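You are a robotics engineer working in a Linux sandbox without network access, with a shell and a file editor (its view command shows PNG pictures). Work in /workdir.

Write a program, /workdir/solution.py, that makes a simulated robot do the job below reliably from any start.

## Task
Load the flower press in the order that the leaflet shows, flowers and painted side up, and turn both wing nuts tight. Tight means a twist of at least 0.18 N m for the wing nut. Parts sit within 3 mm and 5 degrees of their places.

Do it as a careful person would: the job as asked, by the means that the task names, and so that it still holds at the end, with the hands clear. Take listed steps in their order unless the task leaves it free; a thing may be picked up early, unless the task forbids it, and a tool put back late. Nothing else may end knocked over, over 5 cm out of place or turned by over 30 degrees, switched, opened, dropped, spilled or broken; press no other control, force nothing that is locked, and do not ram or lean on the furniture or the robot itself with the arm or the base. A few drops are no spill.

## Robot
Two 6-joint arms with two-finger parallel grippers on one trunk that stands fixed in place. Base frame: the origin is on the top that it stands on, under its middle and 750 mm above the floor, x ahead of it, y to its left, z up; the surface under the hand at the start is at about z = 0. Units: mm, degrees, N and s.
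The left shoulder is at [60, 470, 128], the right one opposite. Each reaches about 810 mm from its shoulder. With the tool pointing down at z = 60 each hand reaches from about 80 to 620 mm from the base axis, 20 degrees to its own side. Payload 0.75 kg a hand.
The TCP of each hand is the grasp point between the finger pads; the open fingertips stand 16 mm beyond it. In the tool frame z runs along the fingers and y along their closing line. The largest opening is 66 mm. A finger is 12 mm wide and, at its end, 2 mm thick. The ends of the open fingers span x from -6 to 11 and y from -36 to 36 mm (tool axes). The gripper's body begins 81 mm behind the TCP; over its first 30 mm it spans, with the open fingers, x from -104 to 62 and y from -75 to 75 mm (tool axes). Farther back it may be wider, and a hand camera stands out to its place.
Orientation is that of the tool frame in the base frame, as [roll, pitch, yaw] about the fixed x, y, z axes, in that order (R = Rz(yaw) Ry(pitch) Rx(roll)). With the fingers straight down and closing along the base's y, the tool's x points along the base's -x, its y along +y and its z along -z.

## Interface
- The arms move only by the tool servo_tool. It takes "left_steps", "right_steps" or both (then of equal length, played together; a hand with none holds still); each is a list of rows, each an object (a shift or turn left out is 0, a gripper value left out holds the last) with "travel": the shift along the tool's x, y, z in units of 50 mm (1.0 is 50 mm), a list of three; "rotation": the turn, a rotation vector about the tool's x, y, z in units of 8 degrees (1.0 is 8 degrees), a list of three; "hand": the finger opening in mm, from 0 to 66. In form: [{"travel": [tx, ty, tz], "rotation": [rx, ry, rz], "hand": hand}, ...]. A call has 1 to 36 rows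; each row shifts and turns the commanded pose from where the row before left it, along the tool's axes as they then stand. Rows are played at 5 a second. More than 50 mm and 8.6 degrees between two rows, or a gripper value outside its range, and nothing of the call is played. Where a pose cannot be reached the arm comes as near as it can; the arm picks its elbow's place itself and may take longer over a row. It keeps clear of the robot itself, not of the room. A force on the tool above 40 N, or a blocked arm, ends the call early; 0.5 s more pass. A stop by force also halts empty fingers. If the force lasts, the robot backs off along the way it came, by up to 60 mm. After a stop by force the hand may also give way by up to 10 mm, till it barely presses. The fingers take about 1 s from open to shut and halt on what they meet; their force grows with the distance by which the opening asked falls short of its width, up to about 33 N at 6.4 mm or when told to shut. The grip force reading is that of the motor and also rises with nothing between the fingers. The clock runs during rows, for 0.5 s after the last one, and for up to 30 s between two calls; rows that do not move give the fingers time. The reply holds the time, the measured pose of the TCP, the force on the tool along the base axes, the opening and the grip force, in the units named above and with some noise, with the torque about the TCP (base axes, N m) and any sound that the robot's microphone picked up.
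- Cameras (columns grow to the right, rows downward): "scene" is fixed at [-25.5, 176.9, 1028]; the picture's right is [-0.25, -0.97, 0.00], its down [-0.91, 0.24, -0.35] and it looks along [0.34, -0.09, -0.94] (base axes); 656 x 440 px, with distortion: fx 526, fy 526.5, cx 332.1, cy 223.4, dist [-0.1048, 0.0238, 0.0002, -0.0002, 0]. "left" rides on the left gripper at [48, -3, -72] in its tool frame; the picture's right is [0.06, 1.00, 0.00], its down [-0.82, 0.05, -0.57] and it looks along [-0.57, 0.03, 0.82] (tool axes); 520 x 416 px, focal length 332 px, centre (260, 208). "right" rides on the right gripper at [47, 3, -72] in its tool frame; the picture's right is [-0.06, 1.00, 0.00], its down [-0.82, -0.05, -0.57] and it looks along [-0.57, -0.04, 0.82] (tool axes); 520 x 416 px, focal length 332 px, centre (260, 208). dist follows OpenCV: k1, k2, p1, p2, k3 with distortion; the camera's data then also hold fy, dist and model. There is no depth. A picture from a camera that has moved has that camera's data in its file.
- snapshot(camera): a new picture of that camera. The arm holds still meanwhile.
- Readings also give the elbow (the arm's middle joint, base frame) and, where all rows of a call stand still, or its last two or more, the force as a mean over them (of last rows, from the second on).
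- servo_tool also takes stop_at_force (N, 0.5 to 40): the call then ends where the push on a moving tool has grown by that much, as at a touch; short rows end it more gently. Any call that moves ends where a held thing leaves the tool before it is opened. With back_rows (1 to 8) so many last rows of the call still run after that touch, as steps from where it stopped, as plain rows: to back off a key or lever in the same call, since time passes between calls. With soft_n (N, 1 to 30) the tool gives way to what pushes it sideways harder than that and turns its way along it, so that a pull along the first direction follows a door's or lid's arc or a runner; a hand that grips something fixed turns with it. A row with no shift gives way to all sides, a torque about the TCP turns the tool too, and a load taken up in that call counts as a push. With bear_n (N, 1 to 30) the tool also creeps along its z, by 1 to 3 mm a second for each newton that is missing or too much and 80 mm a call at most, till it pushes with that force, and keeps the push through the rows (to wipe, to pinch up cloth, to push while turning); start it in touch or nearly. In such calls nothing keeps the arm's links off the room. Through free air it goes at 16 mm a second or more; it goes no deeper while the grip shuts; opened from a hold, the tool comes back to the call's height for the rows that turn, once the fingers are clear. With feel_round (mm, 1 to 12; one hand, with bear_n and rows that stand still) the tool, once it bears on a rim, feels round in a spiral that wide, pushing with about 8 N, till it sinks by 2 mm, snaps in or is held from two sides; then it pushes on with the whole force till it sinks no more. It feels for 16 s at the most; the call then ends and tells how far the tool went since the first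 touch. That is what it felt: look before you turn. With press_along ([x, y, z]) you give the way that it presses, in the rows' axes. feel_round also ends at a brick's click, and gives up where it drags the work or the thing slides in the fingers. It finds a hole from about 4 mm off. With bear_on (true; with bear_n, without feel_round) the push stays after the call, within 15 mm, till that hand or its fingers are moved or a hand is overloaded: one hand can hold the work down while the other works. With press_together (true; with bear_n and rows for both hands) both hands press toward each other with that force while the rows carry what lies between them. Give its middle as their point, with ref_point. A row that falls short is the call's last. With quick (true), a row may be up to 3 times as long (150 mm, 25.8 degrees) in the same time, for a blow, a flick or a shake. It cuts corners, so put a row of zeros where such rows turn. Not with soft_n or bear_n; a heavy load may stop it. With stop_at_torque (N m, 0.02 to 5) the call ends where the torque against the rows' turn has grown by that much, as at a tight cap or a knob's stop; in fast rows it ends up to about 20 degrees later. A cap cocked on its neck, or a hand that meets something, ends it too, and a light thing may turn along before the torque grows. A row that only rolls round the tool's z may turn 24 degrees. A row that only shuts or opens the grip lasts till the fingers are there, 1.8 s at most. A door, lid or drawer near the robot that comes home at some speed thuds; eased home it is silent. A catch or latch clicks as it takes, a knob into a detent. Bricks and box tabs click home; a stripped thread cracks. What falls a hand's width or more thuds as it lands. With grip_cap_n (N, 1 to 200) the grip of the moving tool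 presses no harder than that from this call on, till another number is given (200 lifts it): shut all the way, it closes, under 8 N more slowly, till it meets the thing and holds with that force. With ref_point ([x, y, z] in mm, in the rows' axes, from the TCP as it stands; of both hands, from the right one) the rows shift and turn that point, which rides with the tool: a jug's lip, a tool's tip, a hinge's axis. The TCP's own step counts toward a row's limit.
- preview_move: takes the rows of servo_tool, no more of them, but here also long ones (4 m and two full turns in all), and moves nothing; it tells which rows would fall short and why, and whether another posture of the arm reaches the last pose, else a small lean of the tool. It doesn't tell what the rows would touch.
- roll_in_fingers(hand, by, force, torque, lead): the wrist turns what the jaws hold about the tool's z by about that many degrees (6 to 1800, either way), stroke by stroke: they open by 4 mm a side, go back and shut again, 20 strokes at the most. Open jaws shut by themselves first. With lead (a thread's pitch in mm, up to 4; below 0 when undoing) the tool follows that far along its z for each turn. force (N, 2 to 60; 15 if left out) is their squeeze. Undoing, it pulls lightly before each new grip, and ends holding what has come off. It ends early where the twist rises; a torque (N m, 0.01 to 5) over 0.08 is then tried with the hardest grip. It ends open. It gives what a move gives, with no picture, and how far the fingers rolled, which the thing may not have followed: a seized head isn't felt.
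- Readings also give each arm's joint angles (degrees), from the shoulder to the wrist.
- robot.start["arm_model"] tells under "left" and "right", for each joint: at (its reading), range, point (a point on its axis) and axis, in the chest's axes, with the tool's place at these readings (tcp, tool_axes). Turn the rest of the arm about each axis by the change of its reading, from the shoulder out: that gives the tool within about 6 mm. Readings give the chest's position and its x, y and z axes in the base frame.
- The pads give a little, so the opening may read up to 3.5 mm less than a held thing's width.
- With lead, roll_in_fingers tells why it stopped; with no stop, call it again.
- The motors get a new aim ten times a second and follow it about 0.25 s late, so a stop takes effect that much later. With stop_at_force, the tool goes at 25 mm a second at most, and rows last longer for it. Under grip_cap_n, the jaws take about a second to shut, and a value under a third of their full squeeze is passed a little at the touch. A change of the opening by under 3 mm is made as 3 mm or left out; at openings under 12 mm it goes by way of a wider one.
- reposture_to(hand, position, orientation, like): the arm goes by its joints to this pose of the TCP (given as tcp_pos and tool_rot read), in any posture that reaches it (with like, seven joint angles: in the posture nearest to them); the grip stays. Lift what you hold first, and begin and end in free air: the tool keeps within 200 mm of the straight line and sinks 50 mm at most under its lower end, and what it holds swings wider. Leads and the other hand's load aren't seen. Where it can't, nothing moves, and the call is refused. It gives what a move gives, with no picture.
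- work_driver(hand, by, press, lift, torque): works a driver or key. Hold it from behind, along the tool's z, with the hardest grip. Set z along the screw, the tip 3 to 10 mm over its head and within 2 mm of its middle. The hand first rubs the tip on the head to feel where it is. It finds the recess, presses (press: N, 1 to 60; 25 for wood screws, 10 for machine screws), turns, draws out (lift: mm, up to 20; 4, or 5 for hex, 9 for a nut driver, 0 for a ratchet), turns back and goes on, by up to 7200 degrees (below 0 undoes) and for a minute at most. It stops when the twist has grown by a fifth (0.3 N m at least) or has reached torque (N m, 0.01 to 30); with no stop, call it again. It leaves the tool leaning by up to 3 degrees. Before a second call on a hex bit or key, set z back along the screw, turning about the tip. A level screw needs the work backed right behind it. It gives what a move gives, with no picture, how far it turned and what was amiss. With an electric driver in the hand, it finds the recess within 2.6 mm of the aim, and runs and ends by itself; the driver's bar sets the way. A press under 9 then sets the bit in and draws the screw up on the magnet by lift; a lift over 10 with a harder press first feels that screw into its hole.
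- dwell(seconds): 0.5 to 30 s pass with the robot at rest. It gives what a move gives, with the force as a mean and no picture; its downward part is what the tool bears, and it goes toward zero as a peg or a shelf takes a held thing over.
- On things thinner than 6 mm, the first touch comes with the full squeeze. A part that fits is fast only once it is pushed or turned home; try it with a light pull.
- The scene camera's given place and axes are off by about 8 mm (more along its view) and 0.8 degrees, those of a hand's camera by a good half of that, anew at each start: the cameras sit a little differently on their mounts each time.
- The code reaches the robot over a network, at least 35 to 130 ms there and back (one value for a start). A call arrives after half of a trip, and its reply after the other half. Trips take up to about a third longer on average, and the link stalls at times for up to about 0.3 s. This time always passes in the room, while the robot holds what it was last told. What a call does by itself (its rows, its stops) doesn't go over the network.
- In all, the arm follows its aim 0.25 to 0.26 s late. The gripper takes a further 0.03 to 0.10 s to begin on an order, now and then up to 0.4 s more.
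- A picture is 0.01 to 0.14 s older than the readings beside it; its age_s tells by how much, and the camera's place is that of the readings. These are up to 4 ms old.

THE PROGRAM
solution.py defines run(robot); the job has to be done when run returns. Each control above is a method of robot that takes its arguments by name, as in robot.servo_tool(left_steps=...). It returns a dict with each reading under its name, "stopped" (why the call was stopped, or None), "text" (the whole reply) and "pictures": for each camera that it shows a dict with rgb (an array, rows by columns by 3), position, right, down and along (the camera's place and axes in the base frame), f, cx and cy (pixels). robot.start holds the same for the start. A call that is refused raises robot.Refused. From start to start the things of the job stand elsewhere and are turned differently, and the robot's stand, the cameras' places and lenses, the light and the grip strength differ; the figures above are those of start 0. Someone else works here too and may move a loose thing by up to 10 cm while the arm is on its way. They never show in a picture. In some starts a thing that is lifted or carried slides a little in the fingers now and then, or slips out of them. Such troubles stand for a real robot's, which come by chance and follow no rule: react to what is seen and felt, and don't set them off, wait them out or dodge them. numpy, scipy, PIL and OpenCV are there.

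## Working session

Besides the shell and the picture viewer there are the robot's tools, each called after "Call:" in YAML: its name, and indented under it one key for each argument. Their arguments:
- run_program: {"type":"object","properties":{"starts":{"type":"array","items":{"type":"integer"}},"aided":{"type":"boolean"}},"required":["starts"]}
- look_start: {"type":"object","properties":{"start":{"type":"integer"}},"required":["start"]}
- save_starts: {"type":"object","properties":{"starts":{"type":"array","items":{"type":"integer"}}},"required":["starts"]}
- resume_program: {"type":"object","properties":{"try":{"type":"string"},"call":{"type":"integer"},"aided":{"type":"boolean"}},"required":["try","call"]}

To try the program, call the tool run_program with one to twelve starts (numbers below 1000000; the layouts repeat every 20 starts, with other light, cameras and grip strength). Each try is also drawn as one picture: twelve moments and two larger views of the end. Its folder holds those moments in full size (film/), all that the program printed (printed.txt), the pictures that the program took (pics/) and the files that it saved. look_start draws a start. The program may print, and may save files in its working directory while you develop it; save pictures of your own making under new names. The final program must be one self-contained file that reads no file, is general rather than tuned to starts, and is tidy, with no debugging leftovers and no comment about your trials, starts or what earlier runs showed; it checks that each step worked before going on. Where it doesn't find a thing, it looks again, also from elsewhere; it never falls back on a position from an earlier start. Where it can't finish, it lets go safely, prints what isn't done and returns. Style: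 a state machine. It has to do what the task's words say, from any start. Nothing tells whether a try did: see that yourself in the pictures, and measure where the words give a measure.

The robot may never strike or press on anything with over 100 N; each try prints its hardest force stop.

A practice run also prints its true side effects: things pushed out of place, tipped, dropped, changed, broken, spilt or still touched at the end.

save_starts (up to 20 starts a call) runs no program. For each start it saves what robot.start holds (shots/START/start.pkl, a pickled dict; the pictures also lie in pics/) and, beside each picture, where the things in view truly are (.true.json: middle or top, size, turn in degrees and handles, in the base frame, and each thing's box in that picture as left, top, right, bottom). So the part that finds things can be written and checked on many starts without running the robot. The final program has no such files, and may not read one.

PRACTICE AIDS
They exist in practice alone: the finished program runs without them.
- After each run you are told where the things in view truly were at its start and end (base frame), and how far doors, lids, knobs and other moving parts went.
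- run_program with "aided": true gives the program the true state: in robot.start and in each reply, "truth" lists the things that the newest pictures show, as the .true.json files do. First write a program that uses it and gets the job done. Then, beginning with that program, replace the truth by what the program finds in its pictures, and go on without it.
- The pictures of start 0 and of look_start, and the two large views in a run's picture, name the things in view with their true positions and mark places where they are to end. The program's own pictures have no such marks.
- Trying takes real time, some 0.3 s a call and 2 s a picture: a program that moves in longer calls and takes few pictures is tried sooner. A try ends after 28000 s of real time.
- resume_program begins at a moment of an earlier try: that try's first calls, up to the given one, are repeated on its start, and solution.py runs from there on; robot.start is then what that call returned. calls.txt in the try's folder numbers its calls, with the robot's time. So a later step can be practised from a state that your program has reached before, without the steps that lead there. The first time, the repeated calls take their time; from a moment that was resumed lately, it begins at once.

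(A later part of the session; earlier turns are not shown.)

```bash
cd /workdir; cat src/g_nuts.py
```

```text
    # Wing nuts

    def glints(self, view):
        """Where a view shows brass other than on the bolts, be it on the table or on the press."""
        spots = []
        for z in (8.0, BASE_TOP + self.stack + 8):
            bolts = [view.on_level(view.pixels(self.bolt(end, BOLT_TOP - BASE_TOP)[:3, 3]), z)
                     for end in (1, -1) if self.covered[end < 0] > THICKNESS["nut"]]
            for spot in view.brass_spots(z):
                x, y, _ = abs(apply(inv(self.base), spot))
                if ((x < PLATE_LENGTH / 2 and y < PLATE_WIDTH / 2) == (z > 8) and self.link.clear(spot, 0)
                        and all(np.linalg.norm(spot - bolt) > 25 for bolt in bolts)
                        and np.linalg.norm((spot - view.arm.chain.shoulder)[:2]) < 620):
                    spots.append(spot)
        return spots

    def find_nut(self, hand):
        """The pose of a loose nut, measured from two sides, and a view of it from above."""
        tried = []
        for overview in itertools.chain([None], hand.sweep([(370, 420), (540, 400), (540, 260)], 300, 10)):
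            hand.glints = self.glints(overview) if overview else hand.glints
            while hand.glints:
                spot = hand.glints.pop(0)
                if any(np.linalg.norm(spot - other) < 20 for other in tried):
                    continue
                tried.append(spot)
                views = [hand.view_from(spot, hand.outward(spot), 170, pitch) for pitch in (-10, 22)][::-1]
                near = sorted(self.glints(views[0]), key=lambda seen: np.linalg.norm(seen - spot)) if all(views) else []
                hand.glints[:0] = near
                if near and np.linalg.norm(near[0] - spot) < 30:
                    poses = [flat(*near[0], yaw) @ turn(Y, lean) @ shift(z=-NUT_MIDDLE)
                             for lean in (0, 25, 75, 95, 114) for yaw in range(0, 360 if lean else 180, 10)]
                    fit = locate_nut(views, poses, np.array([X, Y]), (6, 6, 6, 10, 15, 10))
                    self.hook("nut", hand, fit, views)
                    if fit.good(0.65, 50):
                        return fit.pose, views[0]
        return None, None

    def nut_grasp(self, hand, nut, point, across, depth, opening, floor):
        """The most upright pose within reach that has a point of a nut between the pads; None if there is none."""
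        down = -nut[:3, 2] if tilt(nut) < 30 else -Z
        for lean in (0, -10, 10, -20, 20, -30, 30):
            grasps = [above_floor(astride(point, s * across, rot(across * lean) @ down, depth), opening, floor)
                      for s in (1, -1)]
            grasps = [grasp for grasp in grasps if hand.reaches(grasp) and hand.reaches(shift(z=25) @ grasp)]
            if grasps:
                return min(grasps, key=lambda grasp: abs(hand.solve(grasp)[5]))
        return None

    def seize_nut(self, hand, nut, grasp, opening, width, force=200):
        """Takes a nut in this pose after a last look, and lifts it; returns its pose in the tool's frame."""
        hand.travel(shift(z=25) @ grasp, height=grasp[2, 3] + 50, step=25, hand=OPEN, rest=2)
        view = hand.look()
        fit = triangulate([view], nut_outline, nut, (3, 3, 1.5, 3, 3, 3), (14, 9, 6, 4, 3, 2))
        self.hook("before", hand, view, fit, nut)
        if not fit.good(0.5, 25):
            raise Trouble("the wing nut is not where it was")
        move = shift(*(fit.pose - nut)[:2, 3])
        hand.grip(opening)
        hand.touch_down(move @ grasp, 21, (1.3, 1.5, 5))
        held = inv(hand.pose) @ move @ nut
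        self.hook("landed", hand, untwist(inv(move @ grasp) @ hand.pose), hand.link.reply[hand.side + "_wrist_force"])
        hand.take("wing nut", width, force)
        self.hook("gripped", hand, width, held, hand.opening)
        hand.move(shift(z=25) @ grasp, step=10, rest=2)
        if hand.opening < width / 2:
            raise Trouble("the wing nut has slipped out")
        return held

    def take_by_hub(self, hand, nut, view):
        """Takes a lying nut by its hub's faces, with a finger between the wings; None if there is no room for that."""
        hub, across = apply(nut, Z * HUB_MIDDLE), unit(nut[:3, 2] * [1, 1, 0])
        way = flat(*hub[:2], TRAY_RIM, np.degrees(np.arctan2(across[1], across[0])))
        tray, table = (view.share(view.colour(name), way, 36, 12)[0] for name in ("tray", "plain"))
        floor, on_tray = hub[2] - 4, tray > 0.1 and hub[2] > HUB_R + TRAY_FLOOR - 2
        self.hook("room", hand, hub, tray, table, view.share(view.colour("tray"), way, 21, 10)[0])
        if on_tray and table > 0.04:
            floor = TRAY_RIM + 0.5
        elif not on_tray and view.share(view.colour("tray"), way, 21, 10)[0] > 0.06:
            return None
        grasp = self.nut_grasp(hand, nut, hub, across, 11, 21, floor)
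        return None if grasp is None else self.seize_nut(hand, nut, grasp, 21, 10.5)

    def take_by_wings(self, hand, nut, force):
        """Takes a nut by its wing tips; returns its pose in the tool's frame."""
        floor = apply(nut, np.vstack(nut_bodies()))[:, 2].min()
        grasp = self.nut_grasp(hand, nut, nut[:3, 3], nut[:3, 1], 4, 48, floor + (1.5 if tilt(nut) < 45 else -1.5))
        if grasp is None:
            raise Trouble("a wing nut lies out of reach")
        held = self.seize_nut(hand, nut, grasp, 48, NUT_SPAN - 0.5, force)
        view = hand.look()
        fit = view.held("nut", shift(y=-held[1, 3]) @ held, (2, 1, 2, 6, 10, 4))
        self.hook("held", hand, view, fit)
        return fit.pose

    def lay_aside(self, hand, nut, view):
        """Lays the nut just taken from this pose on the barest ground near by."""
        ways = [shift(*rot(Z * (hand.outward(nut[:3, 3]) + swing)) @ X * 45) for swing in range(60, 301, 20)]
        place = hand.taken_from
        way = min(ways, key=lambda way: view.clutter(way @ shift(*nut[:3, 3]), 40, 40) + 9 * (not hand.reaches(way @ place))
                  + 9 * (1 - view.share(view.free, way @ shift(*nut[:3, 3]), 40, 40)[1]))
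        hand.move(way @ hand.pose, way @ shift(z=5) @ place, step=12, rest=2)
        hand.let_go(56)
        hand.back_out(70)
        hand.glints.insert(0, apply(way @ nut, Z * NUT_MIDDLE))

    def hand_over(self, giver, held):
        """Passes a nut held by its hub to the other hand, which takes it by its wing tips; returns how it holds it."""
        taker, meeting = giver.other, pointing_down((WORK_X, giver.sign * 125, 105), giver.sign * 90, -45)
        wings = np.sign(held[1, 2])
        giver.travel(astride(apply(meeting, Z * 16), -wings * meeting[:3, 2], meeting[:3, 0], 11), step=25, rest=2)
        if giver.opening < 5:
            raise Trouble("the wing nut has slipped out")
        nut = giver.pose @ frame(np.c_[np.cross(X, Y * wings), X, Y * wings], (PAD_X, -wings * HUB_MIDDLE, 11))
        taker.travel(meeting @ shift(z=-45), height=110, hand=OPEN, rest=3)
        for count in range(4):
            view = taker.look()
            fit = locate_nut([view], [nut @ turn(Z, yaw) for yaw in ((0,) if count else range(-36, 37, 6))],
                             view.camera[:3, :2].T, (5, 5, 5, 3, 3, 8))
            self.hook("pass", taker, view, fit, nut)
            if not fit.good(0.55, 30):
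                raise Trouble("the wing nut is not to be seen between the fingers")
            nut = fit.pose
            grasp = astride(nut[:3, 3], nut[:3, 1] * np.sign(nut[:3, 1] @ meeting[:3, 1]), -nut[:3, 2], 4)
            if (abs(untwist(inv(grasp) @ taker.pose)) < (2.5, 4, 3, 9, 9, 9)).all():
                break
            taker.hover(grasp, (1.5, 2, 2))
        else:
            raise Trouble("the hands do not line up")
        held = inv(taker.pose) @ nut
        taker.take("wing nut", NUT_SPAN - 0.5)
        taker.taken_from = pointing_down((130, taker.sign * 170, 4 + THICKNESS["nut"]), 0)
        giver.let_go(44)
        giver.move(giver.pose @ shift(z=-60), step=12)
        view = taker.look()
        fit = view.held("nut", shift(y=-held[1, 3]) @ held, (2, 1, 2, 6, 10, 4))
        self.hook("held", taker, view, fit)
        return fit.pose

    def hold_press(self, hand, end):
        """Presses the closed fingertips onto the corner of the base at this end."""
        corner = self.bolt(end) @ shift(end * 27, hand.sign * 32)
        pose = corner @ pointing_down((0, 0, 0), -hand.sign * 90, -35) @ shift(*-FINGER[2])
        hand.travel(shift(0, hand.sign * 30, 60) @ pose, height=70, hand=0.0)
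        hand.sink(hand.hover(shift(z=8) @ pose, (2, 2, 4)), 22, rows=6)
        self.hook("pressing", hand, pose)
        if abs((hand.pose - pose)[2, 3]) > 6.5:
            raise Trouble("the fingertips have missed the base")

    def nut_on(self, hand, end):
        """Looks from above at the nut on a bolt; returns its pose, or None if there is none."""
        spot = self.bolt(end)[:2, 3]
        for swing in (0, 50):
            hand.travel(pointing_down((*spot, TRAVEL_Z), hand.outward(spot) + swing), hand=50.0, rest=2)
            view = hand.look()
            guesses = [flat(*spot, z, yaw) for yaw in range(0, 180, 12) for z in (BOLT_TOP + 5, BOLT_TOP + 10)]
            fit = max((triangulate([view], nut_outline, pose, (2, 2, 2, 0.5, 0.5, 8), (9, 6, 4, 3, 2)) for pose in guesses),
                      key=lambda fit: fit.share)
            brass = view.share(view.colour("brass"), fit.pose, 3, NUT_SPAN - 4)[0]
            self.hook("nut", hand, fit, [view], brass)
            if fit.good(0.6, 25) and brass > 0.2:
                return fit.pose
        return None

    def meet_nut(self, hand, nut):
        """Lines the open fingers up with the wing tips of a nut on its bolt; returns the nut's pose, or None."""
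        for count in range(5):
            x, y, z = (inv(hand.pose) @ nut)[:3, 3]
            if z > 15 or np.hypot(x, y) > 3.6:
                if z < 15:
                    hand.back_out(nut[2, 3] + TIP_Z + 12)
                grasp = pointing_down(nut[:3, 3] + Z * (NUT_DEPTH + 1), heading(levelled(nut, 0, hand.outward(nut[:3, 3]) + 10)))
                hand.touch_down(grasp, TIP_Z + 7 - NUT_DEPTH, (1.5, 1.5, 5))
            elif z > NUT_DEPTH + 2.5:
                hand.ease(hand.sink(hand.command, z - NUT_DEPTH + count - 1, rows=2))
            elif z < NUT_DEPTH - 3.5:
                hand.ease(hand.rise(hand.command, NUT_DEPTH - z + count))
            view = hand.look()
            fit = view.held("nut", inv(hand.pose) @ levelled(nut, nut[2, 3], heading(hand.pose) + 180), (2, 2, 1.5, 1, 1, 8))
            self.hook("meet", hand, view, fit)
            if not fit.good(0.6, 25):
                return None
            nut, (x, y, z) = hand.pose @ fit.pose, fit.pose[:3, 3]
            if np.hypot(x, y) < 3.6 and NUT_DEPTH - 4 < z < NUT_DEPTH + 3.5:
                return nut
        return None

    def stroke_nut(self, hand, nut, end):
        """Turns a nut through one stroke of the wrist; returns its new pose, and whether it is tight."""
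        error = wrap(heading(hand.pose) - heading(nut), 180)
        sweep, turned, twists = 150 - hand.q[5] - error, 0.0, [0.0]
        gripping = hand.roll(error) + [{"hand": 0.0}]
        if self.turned[end] + sweep < FREE_RUN:
            turned = sweep
            stopped = hand.play(gripping + hand.roll(sweep), stop_at_torque=0.3, grip_cap_n=200)
        else:
            stopped = hand.play(gripping, grip_cap_n=200)
            while not stopped and hand.opening > 26 and twists[-1] < TIGHT and turned < sweep + 10 * (twists[-1] > 0.15):
                step = np.clip((TIGHT + 0.04 - twists[-1]) / 0.014, 7, 23)
                stopped, turned = hand.play(hand.roll(step, 24)), turned + step
                twists.append(self.link.reply[hand.side + "_wrist_torque"][2])
        self.hook("stroke", hand, self.turned[end], turned, twists, stopped, hand.opening)
        self.turned[end] = max(self.turned[end] + turned, FREE_RUN * bool(stopped))
        if stopped:
            raise Trouble("the wrist was stopped while turning a nut")
        clean = hand.opening > 26
        tight = clean and twists[-1] >= TIGHT
        hand.play([{"hand": 48.0}] + (hand.roll(-180) if clean and not tight else [{}, {}]))
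        return nut @ flat(0, 0, -turned / 360 * PITCH, -turned) if clean else None, tight
```

```bash
cd /workdir; cat src/h_states.py; cat hk.py
```

```text
# ---------------------------------------------------------------- the state machine

class Job(Bench):
    """Each state is a method that does one step, checks it, and returns the next state."""

    def __init__(self, robot):
        super().__init__(robot)
        self.parts, self.loose = None, [-1, 1, -1]
        self.studied, self.released = None, None
        self.carrier, self.held, self.nut_tries = self.right, None, 0

    def run(self, state):
        troubles = collections.Counter()
        while state:
            try:
                self.hook("state", None, state.__name__, self)
                state = state()
            except (Trouble, self.link.robot.Refused) as trouble:
                print(f"{state.__name__}: {trouble}")
                self.hook("trouble", None, state.__name__, trouble)
                stage = (len(self.parts or ()), len(self.loose))
                troubles[stage] += 1
                self.clear_hands()
                state = None if troubles[stage] > 5 else self.check_base if self.parts is not None else self.survey
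        self.clear_hands()
        print("Not done: " + ", ".join(self.undone()) if self.undone() else "The press is loaded and tight.")

    def clear_hands(self):
        """Lets go safely, and takes both hands away from the work."""
        for hand in self.hands[::-1]:
            for step in (hand.empty, hand.stand_by):
                try:
                    step()
                except (Trouble, self.link.robot.Refused) as trouble:
                    print(f"clearing the {hand.side} hand: {trouble}")

    def undone(self):
        if self.parts is None:
            return ["everything"]
        return ([f"fit a {kind}" for kind, _ in self.parts] + ["tighten a nut" for _ in self.loose]
                + ["put the press back"] * (self.home is not None and not self.base_near(self.home, 25, 15)))

    def next_step(self):
        if self.parts:
            return self.fetch_nut if self.parts[0][0] == "nut" else self.fit_part
        return self.tighten if self.loose else self.put_back

    def survey(self):
        seen = []
        for hand in self.hands:
            self.use(hand).survey()
            seen.append(self.find_base(hand))
        self.align_arms(seen)
        self.lane = [hand.sign * min(hand.sign * pose[1, 3] - 105 for pose in hand.things.values()) for hand in self.hands]
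        return self.read

    def read(self):
        views, middle = [], np.array([630.0, 0, 0])
        for hand, aside in ((self.right, -40), (self.left, 80), (self.right, -90), (self.left, 0), (self.right, 30)):
            place = np.array([300, hand.sign * 50, 200])
            way = middle + Y * aside - place
            self.use(hand).travel(pointing_down(place, np.degrees(np.arctan2(way[1], way[0])), -45), rest=2)
            views.append(hand.look())
            leaflet, score = locate_leaflet(views)
            order = read_leaflet(views, leaflet) if score > 0.6 else None
            self.hook("leaflet", hand, untwist(leaflet), score, order)
            if score > 0.6:
                self.link.leaflet, middle = leaflet, apply(leaflet, X * 90)
            if order:
                self.parts = [(kind, 0) for kind in order] + list(itertools.product(("spacer", "washer", "nut"), (1, -1)))
                return self.fetch_base
        raise Trouble("the leaflet cannot be read")

    def check_base(self):
        self.find_base(self.left if self.base[1, 3] > 0 else self.right)
        return self.fetch_base if self.parts or self.loose else self.put_back

    def fetch_base(self):
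        slack = 1.0 if self.studied is None else 1.7
        for _ in range(8):
            if self.base_near(shift(WORK_X), 13 * slack, 9 * slack):
                return self.study
            if any(self.covered):
                self.slide_press(levelled(shift(WORK_X), BASE_TOP, heading(self.base)))
            else:
                self.drag_base()
        raise Trouble("the base does not come to the work place")

    def study(self):
        if self.parts and (self.studied is None or not self.base_near(self.studied, 25, 12)):
            self.study_base()
            self.studied = self.base
        return self.next_step()

    def fit_part(self):
        """Fits the next plate, spacer or washer."""
        kind, end = self.parts[0]
        hand = self.left if kind in ("card", "spacer") else self.right
        if self.released is None:
            for hand in (hand, hand.other):
                held = (self.pick_ring if end else self.pick_plate)(self.use(hand), kind)
                if held is not None:
                    break
            else:
                raise Trouble(f"no loose {kind} is to be seen")
            on_tips = self.thread(hand, kind, held, end)
            self.released = kind
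            self.release(hand, on_tips, BASE_TOP + self.stack + {"spacer": 1, "washer": 5}.get(kind, -1), 36 if end else OPEN)
        if not self.in_place(self.use(hand), kind, end):
            self.push_home(hand, kind, end)
            if not self.in_place(hand, kind, end):
                self.released = None
                raise Trouble(f"the {kind} is not in its place")
        if end:
            self.covered[end < 0] += THICKNESS[kind]
        else:
            self.stack += THICKNESS[kind]
        self.parts, self.released = self.parts[1:], None
        return self.next_step()

    def fetch_nut(self):
        """Takes an upright nut by its wings and a lying one by its hub; one that lies awkwardly is first laid aside."""
        for hand in (self.right, self.left):
            nut, view = self.find_nut(self.use(hand))
            if nut is not None:
                break
        else:
            raise Trouble("no loose wing nut is to be seen")
        self.carrier, self.nut_tries = hand, self.nut_tries + 1
        if self.nut_tries > 9:
            raise Trouble("the wing nut cannot be taken")
        if tilt(nut) > 55 and self.nut_tries % 3:
            self.held = self.take_by_hub(hand, nut, view)
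            if self.held is not None:
                return self.pass_nut
        self.held = self.take_by_wings(hand, nut, 200 if tilt(nut) < 30 else 6)
        if tilt(nut) < 30 and tilt(self.held) > 168:
            return self.fit_nut
        self.lay_aside(hand, nut, view)
        return self.fetch_nut

    def pass_nut(self):
        self.held = self.hand_over(self.carrier, self.held)
        self.carrier = self.carrier.other
        return self.fit_nut

    def fit_nut(self):
        hand, (kind, end) = self.use(self.carrier), self.parts[0]
        self.thread(hand, kind, self.held, end)
        hand.let_go(50)
        hand.back_out()
        if self.nut_on(hand, end) is None:
            raise Trouble("the wing nut is not on its bolt")
        self.covered[end < 0] += THICKNESS[kind]
        self.parts, self.nut_tries = self.parts[1:], 0
        return self.next_step()

    def tighten(self):
        hand, end, nut = self.right, self.loose[0], None
        hand.stand_by()
        self.hold_press(hand.other, -end)
        for _ in range(26):
            if nut is None:
                nut = self.nut_on(hand, end)
            if nut is None:
                self.covered[end < 0] -= THICKNESS["nut"]
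                self.parts, self.turned[end] = [("nut", end)], 0.0
                raise Trouble("a wing nut has left its bolt")
            nut = self.meet_nut(hand, nut)
            if nut is not None:
                nut, tight = self.stroke_nut(hand, nut, end)
                if tight:
                    self.loose.pop(0)
                    self.clear_hands()
                    return self.check_base
        raise Trouble("a wing nut does not get tight")

    def put_back(self):
        for _ in range(3):
            if self.home is None or self.base_near(self.home, 15, 10):
                return None
            self.slide_press(self.home)
        raise Trouble("the press does not go back to its place")


def run(robot):
    job = Job(robot)
    job.run(job.survey)
from exp1 import *
import traceback
def guarded(f):
    def run(robot):
        try: f(robot)
        except Exception: pr(traceback.format_exc())
    return run
def ntrue(w): return true(w,'nut')
def nxy(p): return np.r_[p[:3,3],np.degrees(np.arctan2(p[1,1],p[0,1])),tilt(p),np.degrees(np.arcsin(p[2,1]))]
class Stop(BaseException): pass
def hooks(w,J,until=None):
    n=[0]; t0=time.time()
    def shot(v,pose,name):
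        n[0]+=1; u=np.clip(v.project(pose[:3,3]).astype(int)*2,130,[910,700])
        cv2.imwrite(f'n{n[0]:02d}_{name}.png',draw(v,[(nut_outline,pose)],2)[u[1]-130:u[1]+130,u[0]-130:u[0]+130])
    def hook(what,h,*a):
        while P.LOG: pr('  ringcheck',*P.LOG.pop(0))
        if what=='state':
            pr('STATE',a[0],(J.parts or [None])[0],'t',round(w.t),'call',w.n,'real',round(time.time()-t0),None if J.base is None else xyh(J.base)[[0,1,3]],true(w,'base')[:1])
            if a[0] not in('survey',):
                with open(f'ck_{w.n}.pkl','wb') as f: Pk(f).dump((w.n,J))
            if until and until(a[0],J): raise Stop
        elif what=='trouble': pr('TROUBLE',round(w.t),'call',w.n,*a,J.link.reply.get('stopped'))
        elif what=='hover':
            on,held=a; pr('  hover',round(w.t),untwist(inv(shift(z=6)@on)@h.pose)[[0,1,2,5]],'held',rd(held))
        elif what=='end':
            on,ends,fit=a; pr('  end',ends,round(fit.share,2),fit.count,rd(fit.pose))
        elif what=='laid':
            v,kind,f,p=a; pr('  laid',kind,(f.pose-p)[:3,3],round(f.share,2),f.count,v.plate_kind(f.pose))
        elif what=='plate':
            f,p,v,kind=a
            if f.pose is not None: pr('  plate',xyh(f.pose),(f.pose-p)[:3,3],round(f.share,2),f.count,v.plate_kind(f.pose))
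        elif what=='close':
            f,p=a; pr('  close',(f.pose-p)[:3,3],round(f.share,2),f.count)
        elif what=='ring':
            f,vs,kind=a; pr('  ring',xyh(f.pose),round(f.share,2),f.count,[t[0] for t in true(w,kind)])
        elif what=='gripped': pr('  gripped',a[0],a[1][:3,3],a[2])
        elif what=='nut':
            f,vs=a[:2]
            if f.pose is None: pr('  nut none'); return
            pr('  nut',round(w.t),nxy(f.pose),round(f.share,2),f.count,*a[2:],ntrue(w)); shot(vs[0],inv(vs[0].camera)@f.pose,'nut')
        elif what=='before':
            v,f,nut=a; pr('  before',round(w.t),(f.pose-nut)[:3,3],round(f.share,2),f.count); shot(v,inv(v.camera)@f.pose,'before')
        elif what=='pass':
            v,f,nut=a
            if f.pose is None: pr('  pass none'); shot(v,inv(v.camera)@nut,'pass')
            else: pr('  pass',round(w.t),untwist(inv(nut)@f.pose),'in tool',rd(inv(h.pose)@f.pose),round(f.share,2),f.count,h.other.opening); shot(v,inv(v.camera)@f.pose,'pass')
        elif what=='held':
            v,f=a; pr('  held',round(w.t),rd(f.pose),round(f.share,2),f.count,ntrue(w)); shot(v,inv(h.mount)@f.pose,'held')
        elif what=='meet':
            v,f=a; pr('  meet',round(w.t),'q6',round(h.q[5]),rd(f.pose),round(f.share,2),f.count,(h.pose@f.pose)[:3,3],true(w,'base'))
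        elif what=='pressing':
            pr('  pressing',round(w.t),(h.pose-a[0])[:3,3],J.link.reply[h.side+'_wrist_force'])
        else: pr(' ',what,round(w.t),*a)
    Bench.hook=staticmethod(hook)
def go(robot,until=None,ck=None,state="survey",over=False):
    w=Wrap(robot); J=load(w,ck) if ck else Job(w)
    if ck:
        J.link.robot=w
        if 'left_tcp_pos' in robot.start: J.link.reply=robot.start
    hooks(w,J,until)
    if over: override(w)
    try: J.run(getattr(J,state)); pr('END',round(w.t),J.undone())
    except Stop: pr('stopped early')
    except Exception: pr(traceback.format_exc())
def override(w):
    """in_place is logged but the truth decides"""
    real=Bench.in_place
    def f(self,hand,kind,end):
        said=real(self,hand,kind,end)
        while P.LOG: pr('  check',*P.LOG.pop(0))
        pose=self.bolt(end,self.stack+self.covered[end<0]*abs(end)+THICKNESS[kind]/2)
        d=min([np.linalg.norm(np.array(t[0])-pose[:3,3]) for t in true(w,kind)]+[99])
        pr('  IN_PLACE',kind,end,said,round(d,1),[t for t in true(w,kind) if np.linalg.norm(np.array(t[0])-pose[:3,3])<60])
        return said or d<7
    Bench.in_place=f
def nuts_only(robot,ck=None):
    """skips plates and rings; stops before tightening"""
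    w=Wrap(robot); J=load(w,ck) if ck else Job(w)
    if ck:
        J.link.robot=w
        if 'left_tcp_pos' in robot.start: J.link.reply=robot.start
        for h in J.hands: h.glints=[]
        J.__dict__.pop('glints',None)
        J.carrier,J.held,J.nut_tries=J.right,None,0
    real=Job.next_step
    def nxt(self):
        if len(self.parts)>2: self.parts=self.parts[-2:]; self.covered=[15.,15.]
        return real(self)
    Job.next_step=nxt
    hooks(w,J,lambda s,J:s=='tighten')
    try: J.run(J.next_step() if ck else J.survey); pr('END',round(w.t),J.undone())
    except Stop: pr('stopped early')
    except Exception: pr(traceback.format_exc())
```

```bash
cd /workdir; cat src/b_view.py
```

```text
# ---------------------------------------------------------------- outlines
# An outline is, for an eye given in the thing's frame: edge points, outward normals and tangents.

def join(*outlines):
    return tuple(np.vstack(parts) for parts in zip(*outlines))


def level_edge(points, normals):
    return points, normals, np.cross(Z, normals)


def slab_outline(eye, length, width, height):
    """The silhouette of a slab with round corners whose top is at z = 0."""
    xs, ys = np.linspace(6 - length / 2, length / 2 - 6, 40), np.linspace(6 - width / 2, width / 2 - 6, 16)
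    points = np.array([(x, s * width / 2, 0) for s in (1, -1) for x in xs]
                      + [(s * length / 2, y, 0) for s in (1, -1) for y in ys])
    normals = np.array([Y * s for s in (1, -1) for _ in xs] + [X * s for s in (1, -1) for _ in ys])
    points[((eye - points) * normals).sum(1) > 0, 2] = -height
    return level_edge(points, normals)


def circle_outline(centre, radius, count=16, eye=None, side=0):
    """A level circle; with an eye, only its near (side 1) or far (side -1) part."""
    angles = np.arange(count) * 2 * np.pi / count
    normals = np.c_[np.cos(angles), np.sin(angles), 0 * angles]
    if side:
        normals = normals[side * (normals @ (eye - centre) - radius) > 0]
    return level_edge(centre + radius * normals, normals)


def rod_outline(eye, centre, radius, low, high, count):
    """The two flanks of an upright cylinder."""
    way = eye[:2] - centre[:2]
    middle, half = np.arctan2(way[1], way[0]), np.arccos(min(1.0, radius / (np.linalg.norm(way) + 1e-6)))
    normals = np.repeat([[np.cos(a), np.sin(a), 0] for a in (middle + half, middle - half)], count, 0)
    points = np.r_[centre[:2], 0] + radius * normals + np.outer(np.tile(np.linspace(low, high, count), 2), Z)
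    return points, normals, np.tile(Z, (2 * count, 1))


def plate_outline(kind):
    def outline(eye):
        return join(slab_outline(eye, PLATE_LENGTH, PLATE_WIDTH, THICKNESS[kind]),
                    circle_outline(X * HOLE_X, HOLE_R), circle_outline(-X * HOLE_X, HOLE_R))
    return outline


def ring_outline(kind):
    """A spacer or a washer whose top is at z = 0."""
    radius, height, bevel = RING_RADIUS[kind], THICKNESS[kind], RING_BEVEL[kind]

    def outline(eye):
        parts = [circle_outline(-bevel * Z, radius, 56, eye, -1), circle_outline((bevel - height) * Z, radius, 56, eye, 1)]
        if kind == "spacer":
            return join(*parts, circle_outline(0 * Z, HOLE_R, 20))
        if np.hypot(*eye[:2]) > 0.3 * eye[2] and eye[2] < 120:
            parts.append(circle_outline(0 * Z, radius - bevel, 56, eye, 1))
        return join(*parts, circle_outline(0 * Z, HOLE_R, 28, eye, 1), circle_outline(-height * Z, HOLE_R, 28, eye, -1))
    return outline


def nut_bodies():
    """The corners of a wing nut's hub and of both its wings."""
    rim = circle_outline(0 * Z, HUB_R, 20)[0]
    wing = np.array([(x, y, z) for y, z in WING for x in (WING_HALF, -WING_HALF)])
    return [np.vstack([rim + Z * (0.3 - THICKNESS["nut"]), rim + Z * (HUB_TOP - 0.3)]), wing, wing * [1, -1, 1]]


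def nut_outline(eye, bodies=nut_bodies()):
    """The silhouette of a wing nut."""
    ahead = unit(Z * NUT_MIDDLE - eye)
    side = unit(np.cross(ahead, X if abs(ahead[0]) < 0.7 else Y))
    axes = np.array([side, np.cross(ahead, side)])

    def seen(points):
        return (points - eye) @ axes.T / ((points - eye) @ ahead)[:, None] * np.linalg.norm(eye)

    hulls = [body[cv2.convexHull(seen(body).astype(np.float32), returnPoints=False).ravel()] for body in bodies]
    parts = []
    for hull in hulls:
        edges = np.roll(hull, -1, 0) - hull
        ends = np.r_[0, np.cumsum(np.linalg.norm(edges @ axes.T, axis=1))]
        along = np.arange(0.5, ends[-1], 1.3)
        edge = np.searchsorted(ends, along) - 1
        points = hull[edge] + ((along - ends[edge]) / np.diff(ends)[edge])[:, None] * edges[edge]
        normals, outside = unit(np.cross(edges[edge], ahead)), np.ones(len(points), bool)
        for other in hulls:
            if other is not hull:
                corners = seen(other)
                inward = unit(np.roll(corners, -1, 0) - corners)[:, ::-1] * [-1, 1]
                outside &= ((seen(points)[:, None] - corners) * inward).sum(2).min(1) < -0.4
        parts.append((points[outside], normals[outside], unit(edges[edge])[outside]))
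    return join(*parts)


def behind_box(eye, points, low, high):
    """Which points a box hides from the eye."""
    ray = points - eye + 1e-9
    a, b = (np.asarray(low) - eye) / ray, (np.asarray(high) - eye) / ray
    enter, leave = np.minimum(a, b).max(1), np.maximum(a, b).min(1)
    return (enter < leave) & (enter < 1) & (leave > 0)


def base_outline(stack, covered=(0.0, 0.0)):
    """The base under plates of this height; covered tells how far other parts reach up each bolt beyond that."""
    def outline(eye):
        parts, top = [slab_outline(eye, BASE_LENGTH, BASE_WIDTH, BASE_SIDE)], BOLT_TOP - BASE_TOP
        for x, extra in zip((HOLE_X, -HOLE_X), covered):
            low = stack + extra + 4
            if low < top - 3:
                parts.append(rod_outline(eye, X * x, BOLT_R, low, top - 2, max(4, int((top - low) / 3))))
                parts.append(circle_outline(np.array([x, 0, top - 0.4]), BOLT_R - 0.1, 24, eye, -1))
        points, normals, tangents = join(*parts)
        half = np.array([PLATE_LENGTH / 2 + 3, PLATE_WIDTH / 2 + 3, 0])
        keep = ~behind_box(eye, points, -half, half + Z * (stack + 1)) | (stack == 0)
        return points[keep], normals[keep], tangents[keep]
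    return outline


def finger_outline(opening):
    def outline(eye):
        parts = []
        for s in (1, -1):
            corners = (FINGER + Y * opening / 2) * [1, s, 1]
            for a, b, count, normal in ((0, 1, 14, X), (2, 3, 10, -Y * s), (3, 4, 16, -Y * s)):
                along = np.linspace(0.1, 0.9, count)[:, None]
                parts.append((corners[a] + along * (corners[b] - corners[a]), np.tile(normal, (count, 1)),
                              np.tile(unit(corners[b] - corners[a]), (count, 1))))
        return join(*parts)
    return outline


# ---------------------------------------------------------------- pictures

# Colours as log(red / green) and log(blue / green) against the table, with how far they may stray.
COLOURS = {
    "tan": (0.135, -0.23, 0.085, 0.125), "tray": (-0.2, -0.16, 0.11, 0.11), "pink": (0.1, 0.04, 0.06, 0.06),
    "blue": (-0.16, 0.12, 0.1, 0.075), "teal": (-0.75, 0.04, 0.5, 0.13), "purple": (0.14, 0.33, 0.16, 0.22),
    "plain": (0.0, 0.0, 0.055, 0.065), "brass": (0.28, -1.2, 0.3, 0.72), "steel": (0.0, 0.06, 0.08, 0.12),
}


class Fit:
    """An outline laid onto a picture: its pose, how well the edges agree, and how firmly they fix the pose."""

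    def __init__(self, pose, share=0.0, count=0, firmness=None):
        self.pose, self.share, self.count, self.firmness = pose, share, count, firmness

    def good(self, share=0.62, count=40):
        return self.share >= share and self.count >= count


def fit_outline(sights, outline, pose, spread, reaches=(6, 4, 3, 2, 2), prior=None):
    """Refines a pose on the edges of one or more views; it stays within about spread of the prior.

    Each sight is a view and the transform that takes the pose into that view's camera frame.
    """
    prior = pose if prior is None else prior
    x, spread = untwist(inv(prior) @ pose), np.asarray(spread, float)
    for reach in reaches:
        traces, found = [], []
        for view, into in sights:
            points, pixels, across = view.trace(outline, into @ prior @ twist(x))
            if len(points) < 10:
                return Fit(prior)
            offset, strength = view.edges(pixels, across, reach)
            traces.append((view, into @ prior, points, pixels + offset[:, None] * across, across))
            found = np.r_[found, strength > 1.0]

        def misses(x):
            return np.concatenate([((view.project(apply(start @ twist(x), points)) - targets) * across).sum(1)
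                                   for view, start, points, targets, across in traces])

        for _ in range(3):
            weight = found / (1 + (misses(x) / (0.3 * reach)) ** 2) / max(0.7, reach / 4)
            x, normal = gauss_newton(lambda x: np.r_[weight * misses(x), x / spread], x, 1)
    agree = found * (np.abs(misses(x)) < 0.45 * max(2, reaches[-1]))
    return Fit(prior @ twist(x), agree.mean(), agree.sum(), normal - np.diag(spread ** -2.0))


def triangulate(views, outline, pose, spread, reaches):
    """Refines a pose in the base frame on several views at once."""
    return fit_outline([(view, inv(view.camera)) for view in views], outline, pose, spread, reaches)


class View:
    """One picture from a hand's camera, evened out in brightness and colour."""

    def __init__(self, arm, picture, opening):
        self.arm, self.opening = arm, opening
        self.f = picture["f"]
        self.centre = np.array([picture["cx"], picture["cy"]]) - 0.5
        self.q = arm.chain.inverse(camera_pose(picture) @ inv(arm.nominal_mount), arm.q)
        self.raw = picture["rgb"]
        self.height, self.width = self.raw.shape[:2]
        self.develop()

    def develop(self):
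        self.free = self.free_of_fingers()
        rgb = self.raw.astype(np.float32) + 1
        clipped = np.clip((rgb.min(2, keepdims=True) - 235) / 20, 0, 1)
        rgb = rgb / (self.arm.white * (1 - clipped) + clipped).astype(np.float32)
        self.rgb = rgb / np.float32(np.percentile(rgb.max(2)[self.free], 80) / 0.82)
        lab = cv2.cvtColor(np.clip(self.rgb / 1.15, 0, 1), cv2.COLOR_RGB2Lab) * np.float32([0.65, 1.1, 1.1])
        self.lab = cv2.GaussianBlur(lab, (0, 0), 0.7)
        smooth = cv2.GaussianBlur(self.rgb, (0, 0), 0.9) + 0.01
        self.red, self.blue = np.log(smooth[..., 0] / smooth[..., 1]), np.log(smooth[..., 2] / smooth[..., 1])
        self.bright = smooth.max(2)

    @property
    def tool(self):
        return self.arm.true_pose(self.q)

    @property
    def camera(self):
        return self.tool @ self.arm.mount

    def project(self, points):
        """Pixels of points given in the camera's frame."""
        return points[..., :2] / np.maximum(points[..., 2:], 1.0) * self.f + self.centre

    def pixels(self, points):
        """Pixels of points given in the base frame."""
        return self.project(apply(inv(self.camera), points))

    def on_level(self, pixels, z):
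        """Where the rays through these pixels meet the height z."""
        camera = self.camera
        offsets = (np.asarray(pixels, float) - self.centre) / self.f
        rays = np.concatenate([offsets, np.ones_like(offsets[..., :1])], -1) @ camera[:3, :3].T
        return camera[:3, 3] + rays * ((z - camera[2, 3]) / np.minimum(rays[..., 2:], -1e-3))

    def free_of_fingers(self):
        mask = np.zeros((self.height, self.width), np.uint8)
        for s in (1, -1):
            root = FINGER[3] + 1.9 * (FINGER[4] - FINGER[3])
            corners = np.vstack([FINGER[0] + Y * 70, FINGER, root, root + Y * 70]) + Y * self.opening / 2
            pixels = self.project(apply(inv(self.arm.mount), corners * [1, s, 1]))
            cv2.fillPoly(mask, [np.round(pixels).astype(np.int32)], 1)
        return cv2.dilate(mask, np.ones((7, 7), np.uint8)) == 0

    def sees(self, pixels, border=3):
        col, row = np.round(pixels[..., 0]).astype(int), np.round(pixels[..., 1]).astype(int)
        inside = (col >= border) & (col < self.width - border) & (row >= border) & (row < self.height - border)
        return inside & self.free[np.clip(row, 0, self.height - 1), np.clip(col, 0, self.width - 1)]

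    def colour(self, name):
        red, blue, red_range, blue_range = COLOURS[name]
        near = ((self.red - red) / red_range) ** 2 + ((self.blue - blue) / blue_range) ** 2 < 1
        return near & (self.bright > (0.15 if name == "brass" else 0.3)) & self.free

    @staticmethod
    def sample(image, pixels):
        pixels = pixels.astype(np.float32)
        return cv2.remap(image, pixels[..., 0], pixels[..., 1], cv2.INTER_LINEAR, borderMode=cv2.BORDER_REPLICATE)

    def trace(self, outline, pose):
        """The visible points of an outline at this pose in the camera's frame, their pixels and their normals."""
        points, normals, tangents = outline(inv(pose)[:3, 3])
        seen = apply(pose, points)
        pixels = self.project(seen)
        across = unit((self.project(apply(pose, points + 0.1 * tangents)) - pixels)[:, ::-1] * [1, -1])
        across *= np.sign(((self.project(apply(pose, points + 0.1 * normals)) - pixels) * across).sum(1))[:, None]
        keep = self.sees(pixels) & (seen[:, 2] > 20)
        return points[keep], pixels[keep], across[keep]

    def edges(self, pixels, across, reach):
        """How far the likeliest edge lies along each normal, and its strength."""
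        steps = np.arange(-reach - 1, reach + 1.01, 0.5)
        along = across[:, ::-1] * [1, -1]
        line = pixels[:, None] + steps[:, None] * across[:, None]
        profile = sum(self.sample(self.lab, line + k * along[:, None]) for k in (-1, 0, 1)) / 3
        slope = np.linalg.norm(profile[:, 2:] - profile[:, :-2], axis=2)
        steps, inner = steps[2:-2], slope[:, 1:-1]
        peaks = (inner >= slope[:, 2:]) & (inner >= slope[:, :-2]) & self.sees(line[:, 2:-2], 1)
        score = peaks * inner * np.exp(-0.5 * (steps / reach) ** 2)
        rows, best = np.arange(len(pixels)), score.argmax(1)
        a, b, c = slope[rows, best], slope[rows, best + 1], slope[rows, best + 2]
        return steps[best] + np.clip(0.25 * (a - c) / np.minimum(a - 2 * b + c, -1e-6), -0.5, 0.5), score.max(1)

    def slide(self, outline, pose, reach, swing, step=2.0):
        """Tries shifts and turns of a pose (camera frame) within its own plane for the best-matching edges."""
        points, pixels, across = self.trace(outline, pose)
        if len(points) < 10:
            return pose
        grid = np.arange(-reach, reach + 0.01, step)
        offsets = np.array([(x, y, 0) for x in grid for y in grid])
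        best = (-1, pose)
        for angle in np.arange(-swing, swing + 0.01, step):
            tried = self.project(apply(pose, apply(turn(Z, angle), points) + offsets[:, None]))
            span = across * max(1.5, 0.6 * step * self.f / pose[2, 3])
            jump = np.linalg.norm(self.sample(self.lab, tried + span) - self.sample(self.lab, tried - span), axis=2)
            score = (np.minimum(jump, 14) * self.sees(tried)).sum(1)
            if score.max() > best[0]:
                best = (score.max(), pose @ shift(*offsets[score.argmax()]) @ turn(Z, angle))
        return best[1]

    def fit(self, outline, pose, spread, reaches=(6, 4, 3, 2, 2), prior=None):
        """Refines a pose given in the camera's frame."""
        return fit_outline([(self, np.eye(4))], outline, pose, spread, reaches, prior)

    def locate(self, outline, pose, reach=0, swing=0):
< truncated lines 303-310 >
...e (7, 5, 3, 2, 2))
        fit.seen, fit.pose = fit.pose, camera @ fit.pose
        return fit

    def held(self, kind, held, spread):
        """The fit of a part between the fingers, near this pose in the tool's frame."""
        prior = inv(self.arm.mount) @ held
        if kind in RING_RADIUS:
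            self.free = np.ones_like(self.free)
            outline, reaches = ring_outline(kind), (3, 2, 2)
        else:
            outline, reaches = nut_outline if kind == "nut" else plate_outline(kind), (6, 4, 3, 2, 2)
        starts = [shift(x) for x in (0, 1.2, -1.2, 2.5, -2.5, 4, -4)]
        starts += [shift(x) @ turn(Y, s * spread[4]) for x in (0, 2, -2) for s in (1, -1)]
        fit = max((self.fit(outline, prior @ start, spread, reaches, prior) for start in starts), key=lambda fit: fit.count)
        fit.pose = self.arm.mount @ fit.pose
        return fit

    def clutter(self, pose, length, width):
        """How much there is to see within a level box."""
        xs, ys = np.meshgrid(np.arange(-length / 2, length / 2 + 0.1), np.arange(-width / 2, width / 2 + 0.1))
        patch = self.sample(self.lab, self.pixels(apply(pose, np.dstack([xs, ys, 0 * xs]))))
        return np.abs(np.gradient(patch, axis=(0, 1))).mean()

    def from_above(self, z, scale=2.5, reach=330.0):
        """A grid of points on the level z round the spot looked at, their pixels and which are visible."""
        middle = self.on_level(self.centre - [0, 60], z)
        steps = np.arange(-reach, reach, scale)
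        grid = np.dstack([*np.meshgrid(middle[0] + steps, middle[1] + steps), np.full((len(steps),) * 2, z)])
        pixels = self.pixels(grid)
        steep = np.linalg.norm(grid[..., :2] - self.camera[:2, 3], axis=2) < 1.8 * (self.camera[2, 3] - z)
        return grid, pixels, self.sees(pixels) & steep

    def stencil(self, z, layers, period=180, most=4, scale=2.5):
        """Level poses at which coloured boxes match best.

        Each layer is (colour mask, weight, box, box cut out of it), a box being (middle x, length, width).
        """
        grid, pixels, visible = self.from_above(z, scale)
        steps = np.arange(-125, 125.1, scale)
        xs, ys = np.meshgrid(steps, steps)
        maps = [self.sample(layer[0].astype(np.float32), pixels) * visible for layer in layers]
        visible = visible.astype(np.float32)
        best, best_yaw = np.full(visible.shape, -9.0), np.zeros(visible.shape)
        for yaw in range(0, period, 6):
            c, s = np.cos(np.radians(yaw)), np.sin(np.radians(yaw))
            u, v, score = c * xs + s * ys, c * ys - s * xs, 0
            for image, (_, weight, *boxes) in zip(maps, layers):
                inside = [(abs(u - x) <= length / 2) & (abs(v) <= width / 2) for x, length, width in boxes]
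                kernel = (inside[0] & ~inside[1] if len(boxes) > 1 else inside[0]).astype(np.float32)
                kernel /= kernel.sum()
                cover = cv2.filter2D(visible, -1, kernel, borderType=cv2.BORDER_CONSTANT)
                share = cv2.filter2D(image, -1, kernel, borderType=cv2.BORDER_CONSTANT)
                score = score + weight * share / (0.3 + 0.7 * cover)
            best_yaw[score > best] = yaw
            best = np.maximum(best, score)
        found = []
        for _ in range(most):
            at = np.unravel_index(best.argmax(), best.shape)
            found.append((best[at], flat(*grid[at], best_yaw[at])))
            local = apply(inv(found[-1][1]), grid)
            best[(abs(local[..., 0]) < 100) & (abs(local[..., 1]) < 45)] = -9
        return found

    def share(self, mask, pose, length, width):
        """The part of a level box's visible area that the mask covers, and the part that is visible."""
        xs, ys = np.meshgrid(np.linspace(-length / 2, length / 2, 41), np.linspace(-width / 2, width / 2, 15))
        pixels = self.pixels(apply(pose, np.dstack([xs, ys, 0 * xs])))
        visible = self.sees(pixels)
        return (self.sample(mask.astype(np.float32), pixels) * visible).sum() / max(1, visible.sum()), visible.mean()

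    def plate_kind(self, pose):
        """Which plate lies at this pose, by its colours; None if none."""
        shares = {name: self.share(self.colour(name), pose, PLATE_LENGTH - 10, PLATE_WIDTH - 8)[0]
                  for name in ("tan", "pink", "blue", "teal", "purple", "plain")}
        if shares["purple"] > 0.03 and shares["plain"] > 0.35:
            return "lavender"
        for name, kind, least in (("tan", "card", 0.7), ("teal", "board", 0.4), ("blue", "daisy", 0.3),
                                  ("pink", "fern", 0.3)):
            if shares[name] > least:
                return kind
        return None

    def plates(self, kind):
        """Fits of all plates of this kind in view, whether on the tray's rails or lower down."""
        whole, around = (0, PLATE_LENGTH, PLATE_WIDTH), (0, PLATE_LENGTH + 24, PLATE_WIDTH + 24)
        if kind == "lavender":
            mask = self.colour("purple")
            body = mask | self.colour("plain")
            layers = [(mask, 1.2, (31, 50, 28)), (body, 0.4, whole), (body, -0.3, around, whole)]
        else:
            mask = self.colour({"card": "tan", "fern": "pink", "daisy": "blue", "board": "teal"}[kind])
            layers = [(mask, 1, (0, PLATE_LENGTH, PLATE_WIDTH), (0, 110, 30)), (mask, -1, around, whole)]
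        if mask.sum() < 100:
            return []
        fits = []
        for level in (RAIL_TOP, 0.0):
            z = level + THICKNESS[kind]
            for score, pose in self.stencil(z, layers, 360 if kind == "lavender" else 180, 4 if kind == "card" else 1):
                if score > 0.4 and all(apart(pose, other.pose) > 35 for other in fits):
                    fit = self.locate(plate_outline(kind), pose, 8, 6)
                    if fit.good(count=50) and self.plate_kind(fit.pose) == kind:
                        fits.append(fit)
            if fits and kind != "card":
                break
        return fits

    def base(self, stack, covered):
        """The fit of the press's base, if it is in view."""
        mask, whole = self.colour("tan"), (0, BASE_LENGTH + 4, BASE_WIDTH + 4)
        around = (0, BASE_LENGTH + 34, BASE_WIDTH + 34)
        layers = [(mask, 1, whole, (0, PLATE_LENGTH, PLATE_WIDTH)), (mask | self.colour("tray"), -1, around, whole)]
        for score, pose in self.stencil(BASE_TOP - 3, layers, most=2):
            if score > 0.35:
                fit = self.locate(base_outline(stack, covered), shift(z=3) @ pose, 10, 6)
                if fit.good():
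                    return fit
        return None

    def rings(self, kind, z):
        """Fits of the spacers or washers in view whose tops lie at about this height."""
        grid, pixels, visible = self.from_above(z, 1.0, 230.0)
        lab, radius = self.sample(self.lab, pixels), RING_RADIUS[kind]
        tint = self.sample(self.colour("tan" if kind == "spacer" else "steel").astype(np.float32), pixels) * visible
        face, rim, bore = np.zeros((3, *visible.shape), np.float32)
        for angle in np.arange(12) * np.pi / 6:
            def at(image, distance):
                return np.roll(image, np.round(distance * np.array([np.sin(angle), np.cos(angle)])).astype(int), (0, 1))
            face += at(tint, 7) / 12
            rim += np.minimum(np.linalg.norm(at(lab, radius + 2.5) - at(lab, radius - 2.5), axis=2) / 9, 1) / 12
            bore += np.minimum(np.linalg.norm(at(lab, 6) - at(lab, 2), axis=2) / 12, 1) / 12
        score, fits = face * rim * bore, []
        while score.max() > 0.3 and len(fits) < 6:
            spot = grid[np.unravel_index(score.argmax(), score.shape)]
            score[np.linalg.norm(grid - spot, axis=2) < 16] = 0
            fit = self.fit(ring_outline(kind), inv(self.camera) @ shift(*spot), (3, 3, 3, 1, 1, 1), (4, 3, 2, 2))
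            fit.pose = self.camera @ fit.pose
            fits.append(fit)
        return fits

    def shows_plate(self, kind, pose):
        """Whether a plate lies at this pose; a card's edges hardly show against the base, so its colour has to do."""
        fit = self.locate(plate_outline(kind), pose, 6, 2)
        LOG.append((kind, round(fit.share, 2), fit.count, self.plate_kind(pose), (fit.pose - pose)[:3, 3]))  # dev
        if kind == "card":
            return self.plate_kind(pose) == kind
        return self.plate_kind(fit.pose) == kind and fit.good(0.55) and np.linalg.norm((fit.pose - pose)[:3, 3]) < 7

    def shows_ring(self, kind, pose):
        """Whether a spacer or a washer sits level on a bolt at this pose."""
        fit = triangulate([self], ring_outline(kind), pose, (3, 3, 1.5, 1, 1, 0.1), (12, 9, 6, 4, 3))
        face = np.array([circle_outline(0 * Z, radius, 24)[0] for radius in (6, 7, 8, 9)])
        pixels = self.pixels(apply(fit.pose, face))
        tan, teal = (self.sample(self.colour(name).astype(np.float32), pixels).mean() for name in ("tan", "teal"))
        LOG.append((kind, round(fit.share, 2), fit.count, round(tan, 2), round(teal, 2), (fit.pose - pose)[:3, 3]))  # dev
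        return (fit.good(0.5, 20) and np.linalg.norm((fit.pose - pose)[:3, 3]) < 6.5 and teal < 0.15
                and (tan > 0.4) == (kind == "spacer"))

    def brassiness(self):
        """From 0 to 1, how much each pixel looks like brass; a glaring highlight may be."""
        yellow = np.clip((-self.blue - 0.3) / 0.3, 0, 1) * (self.red > -0.08) * (self.bright > 0.12)
        return np.maximum(yellow, 0.6 * np.clip((self.bright - 1.0) / 0.1, 0, 1)).astype(np.float32)

    def brass_spots(self, z):
        """Places at this height where there is about a nut's worth of brass."""
        grid, pixels, visible = self.from_above(z, 2.0, 260.0)
        brass = self.sample(self.colour("brass").astype(np.float32), pixels) * visible
        amount = 4 * cv2.filter2D(brass, -1, cv2.getStructuringElement(cv2.MORPH_ELLIPSE, (25, 25)).astype(np.float32))
        spots = []
        while amount.max() > 45 and len(spots) < 5:
            near = np.linalg.norm(grid - grid[np.unravel_index(amount.argmax(), amount.shape)], axis=2) < 25
            spots.append(np.average(grid[near], 0, brass[near] + 1e-6))
            amount[np.linalg.norm(grid - spots[-1], axis=2) < 42] = 0
        return spots

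    def nut_guesses(self, poses, plane, most=8):
        """Those of these poses, shifted within a plane, in which a nut's silhouette best matches the brass."""
        image, into, guesses = cv2.GaussianBlur(self.brassiness(), (0, 0), 1.0), inv(self.camera), []
        grid, middle = np.arange(-12, 12.1, 1.5), apply(poses[0], Z * NUT_MIDDLE)
        offsets = np.array([(a, b) for a in grid for b in grid]) @ plane
        moved = self.pixels(middle + offsets) - self.pixels(middle)
        for pose in poses:
            _, pixels, across = self.trace(nut_outline, into @ pose)
            tried = pixels + moved[:, None]
            if len(pixels) > 40:
                score = (self.sample(image, tried - 2.5 * across) - self.sample(image, tried + 2.5 * across)).sum(1)
                guesses.append((score.max() / (len(pixels) + 30), shift(*offsets[score.argmax()]) @ pose))
        return [pose for _, pose in sorted(guesses, key=lambda guess: -guess[0])[:most]]


def locate_nut(views, poses, plane, spread):
    """The best fit of a wing nut that is in about one of these poses, give or take a shift within a plane."""
    fits = [triangulate(views, nut_outline, pose, spread, (9, 6, 4, 3, 3, 2)) for pose in views[0].nut_guesses(poses, plane)]
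    return max(fits, key=lambda fit: fit.share, default=Fit(None))


# ---------------------------------------------------------------- the leaflet

# How strongly a panel that shows each plate is tinted green, yellow, pink and blue.
DRAWN = {"card": (0.01, 0.33, 0.01, 0.01), "lavender": (0.0, 0.13, 0.02, 0.0), "fern": (0.0, 0.12, 0.14, 0.0),
         "daisy": (0.12, 0.13, 0.02, 0.07), "board": (0.42, 0.13, 0.0, 0.0)}


def stroke(y, height, length, slope=0.0):
    """Points along a line on the leaflet's sheet, given by its middle, in the leaflet's frame."""
    along = np.linspace(-length / 2, length / 2, 14)
    return apply(turn(Y, LEAFLET_LEAN), np.c_[0 * along, y + along, height + slope * along])


def locate_leaflet(views):
    """The leaflet's pose, found by its two drawings of the finished press, and how well they match (0 to 1)."""
    teal = np.vstack([stroke(-143, 38, 80), stroke(-143, 57, 80), stroke(-22, 53, 70, 0.25)])
    brown = np.vstack([stroke(-143, 29, 100), stroke(-143, 66, 100), stroke(-15, 29, 80, 0.24)])
    paper = np.vstack([stroke(-143, 16, 100), stroke(-143, 79, 100), stroke(-15, 14, 80, 0.24)])
    layers = []
    for view in views:
        tints = [np.clip(-view.red / 0.3, 0, 1), np.clip(-view.blue / 0.35, 0, 1) * (view.red > 0)]
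        layers += [(view, image.astype(np.float32), points)
                   for image, points in zip(tints + [1 - np.maximum(*tints)], (teal, brown, paper))]

    def search(middle, reach, step):
        xs, ys, yaws = (np.arange(m - r, m + r + 0.1, s) for m, r, s in zip(middle, reach, step))
        places, best = np.array([(x, y, 0) for x in xs for y in ys]), (-1, middle)
        for yaw in yaws:
            hits, seen = np.zeros((2, len(layers), len(places)))
            for i, (view, image, points) in enumerate(layers):
                pixels = view.pixels(apply(turn(Z, yaw), points) + places[:, None])
                visible = view.sees(pixels)
                hits[i], seen[i] = (view.sample(image, pixels) * visible).mean(1), visible.mean(1)
            hits, seen = (values.reshape(-1, 3, len(places)).sum(0) for values in (hits, seen))
            score = (hits / np.maximum(seen, 0.9)).prod(0) ** (1 / 3)
            best = max(best, (score.max(), (*places[score.argmax(), :2], yaw)))
        return best

    score, (x, y, yaw) = search(search((550, 20, 0), (102, 228, 16), (6, 8, 8))[1], (9, 9, 6), (1.5, 1.5, 1))
    return flat(x, y, 0, yaw), score


def read_leaflet(views, leaflet):
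    """The plates that panels 2 to 9 show, in order; None if a panel is not in view."""
    kinds, costs = ["card"] * 3 + list(DRAWN), []
    for panel in range(1, 9):
        y, height = 161 - 79.5 * (panel % 5), 218 - 85 * (panel // 5)
        patch, tints = apply(leaflet, [stroke(y, height + up, 50, 0.25) for up in np.arange(-22, 22.1, 1.5)]), []
        for view in views:
            if view.sees(view.pixels(patch)).all():
                rgb = view.sample(view.rgb, view.pixels(patch)).reshape(-1, 3)
                rgb = rgb / np.median(rgb[rgb.sum(1) >= np.percentile(rgb.sum(1), 75)], 0)
                red, blue = np.log(rgb[:, [0, 2]] / rgb[:, [1]]).T
                tints.append(np.percentile([-red, -blue, red + blue, blue], 90, axis=1))
        if not tints:
            return None
        costs.append([np.linalg.norm(np.mean(tints, 0) - DRAWN[kind]) for kind in kinds])
    return [kinds[column] for column in linear_sum_assignment(costs)[1]]
LOG = []  # dev
```

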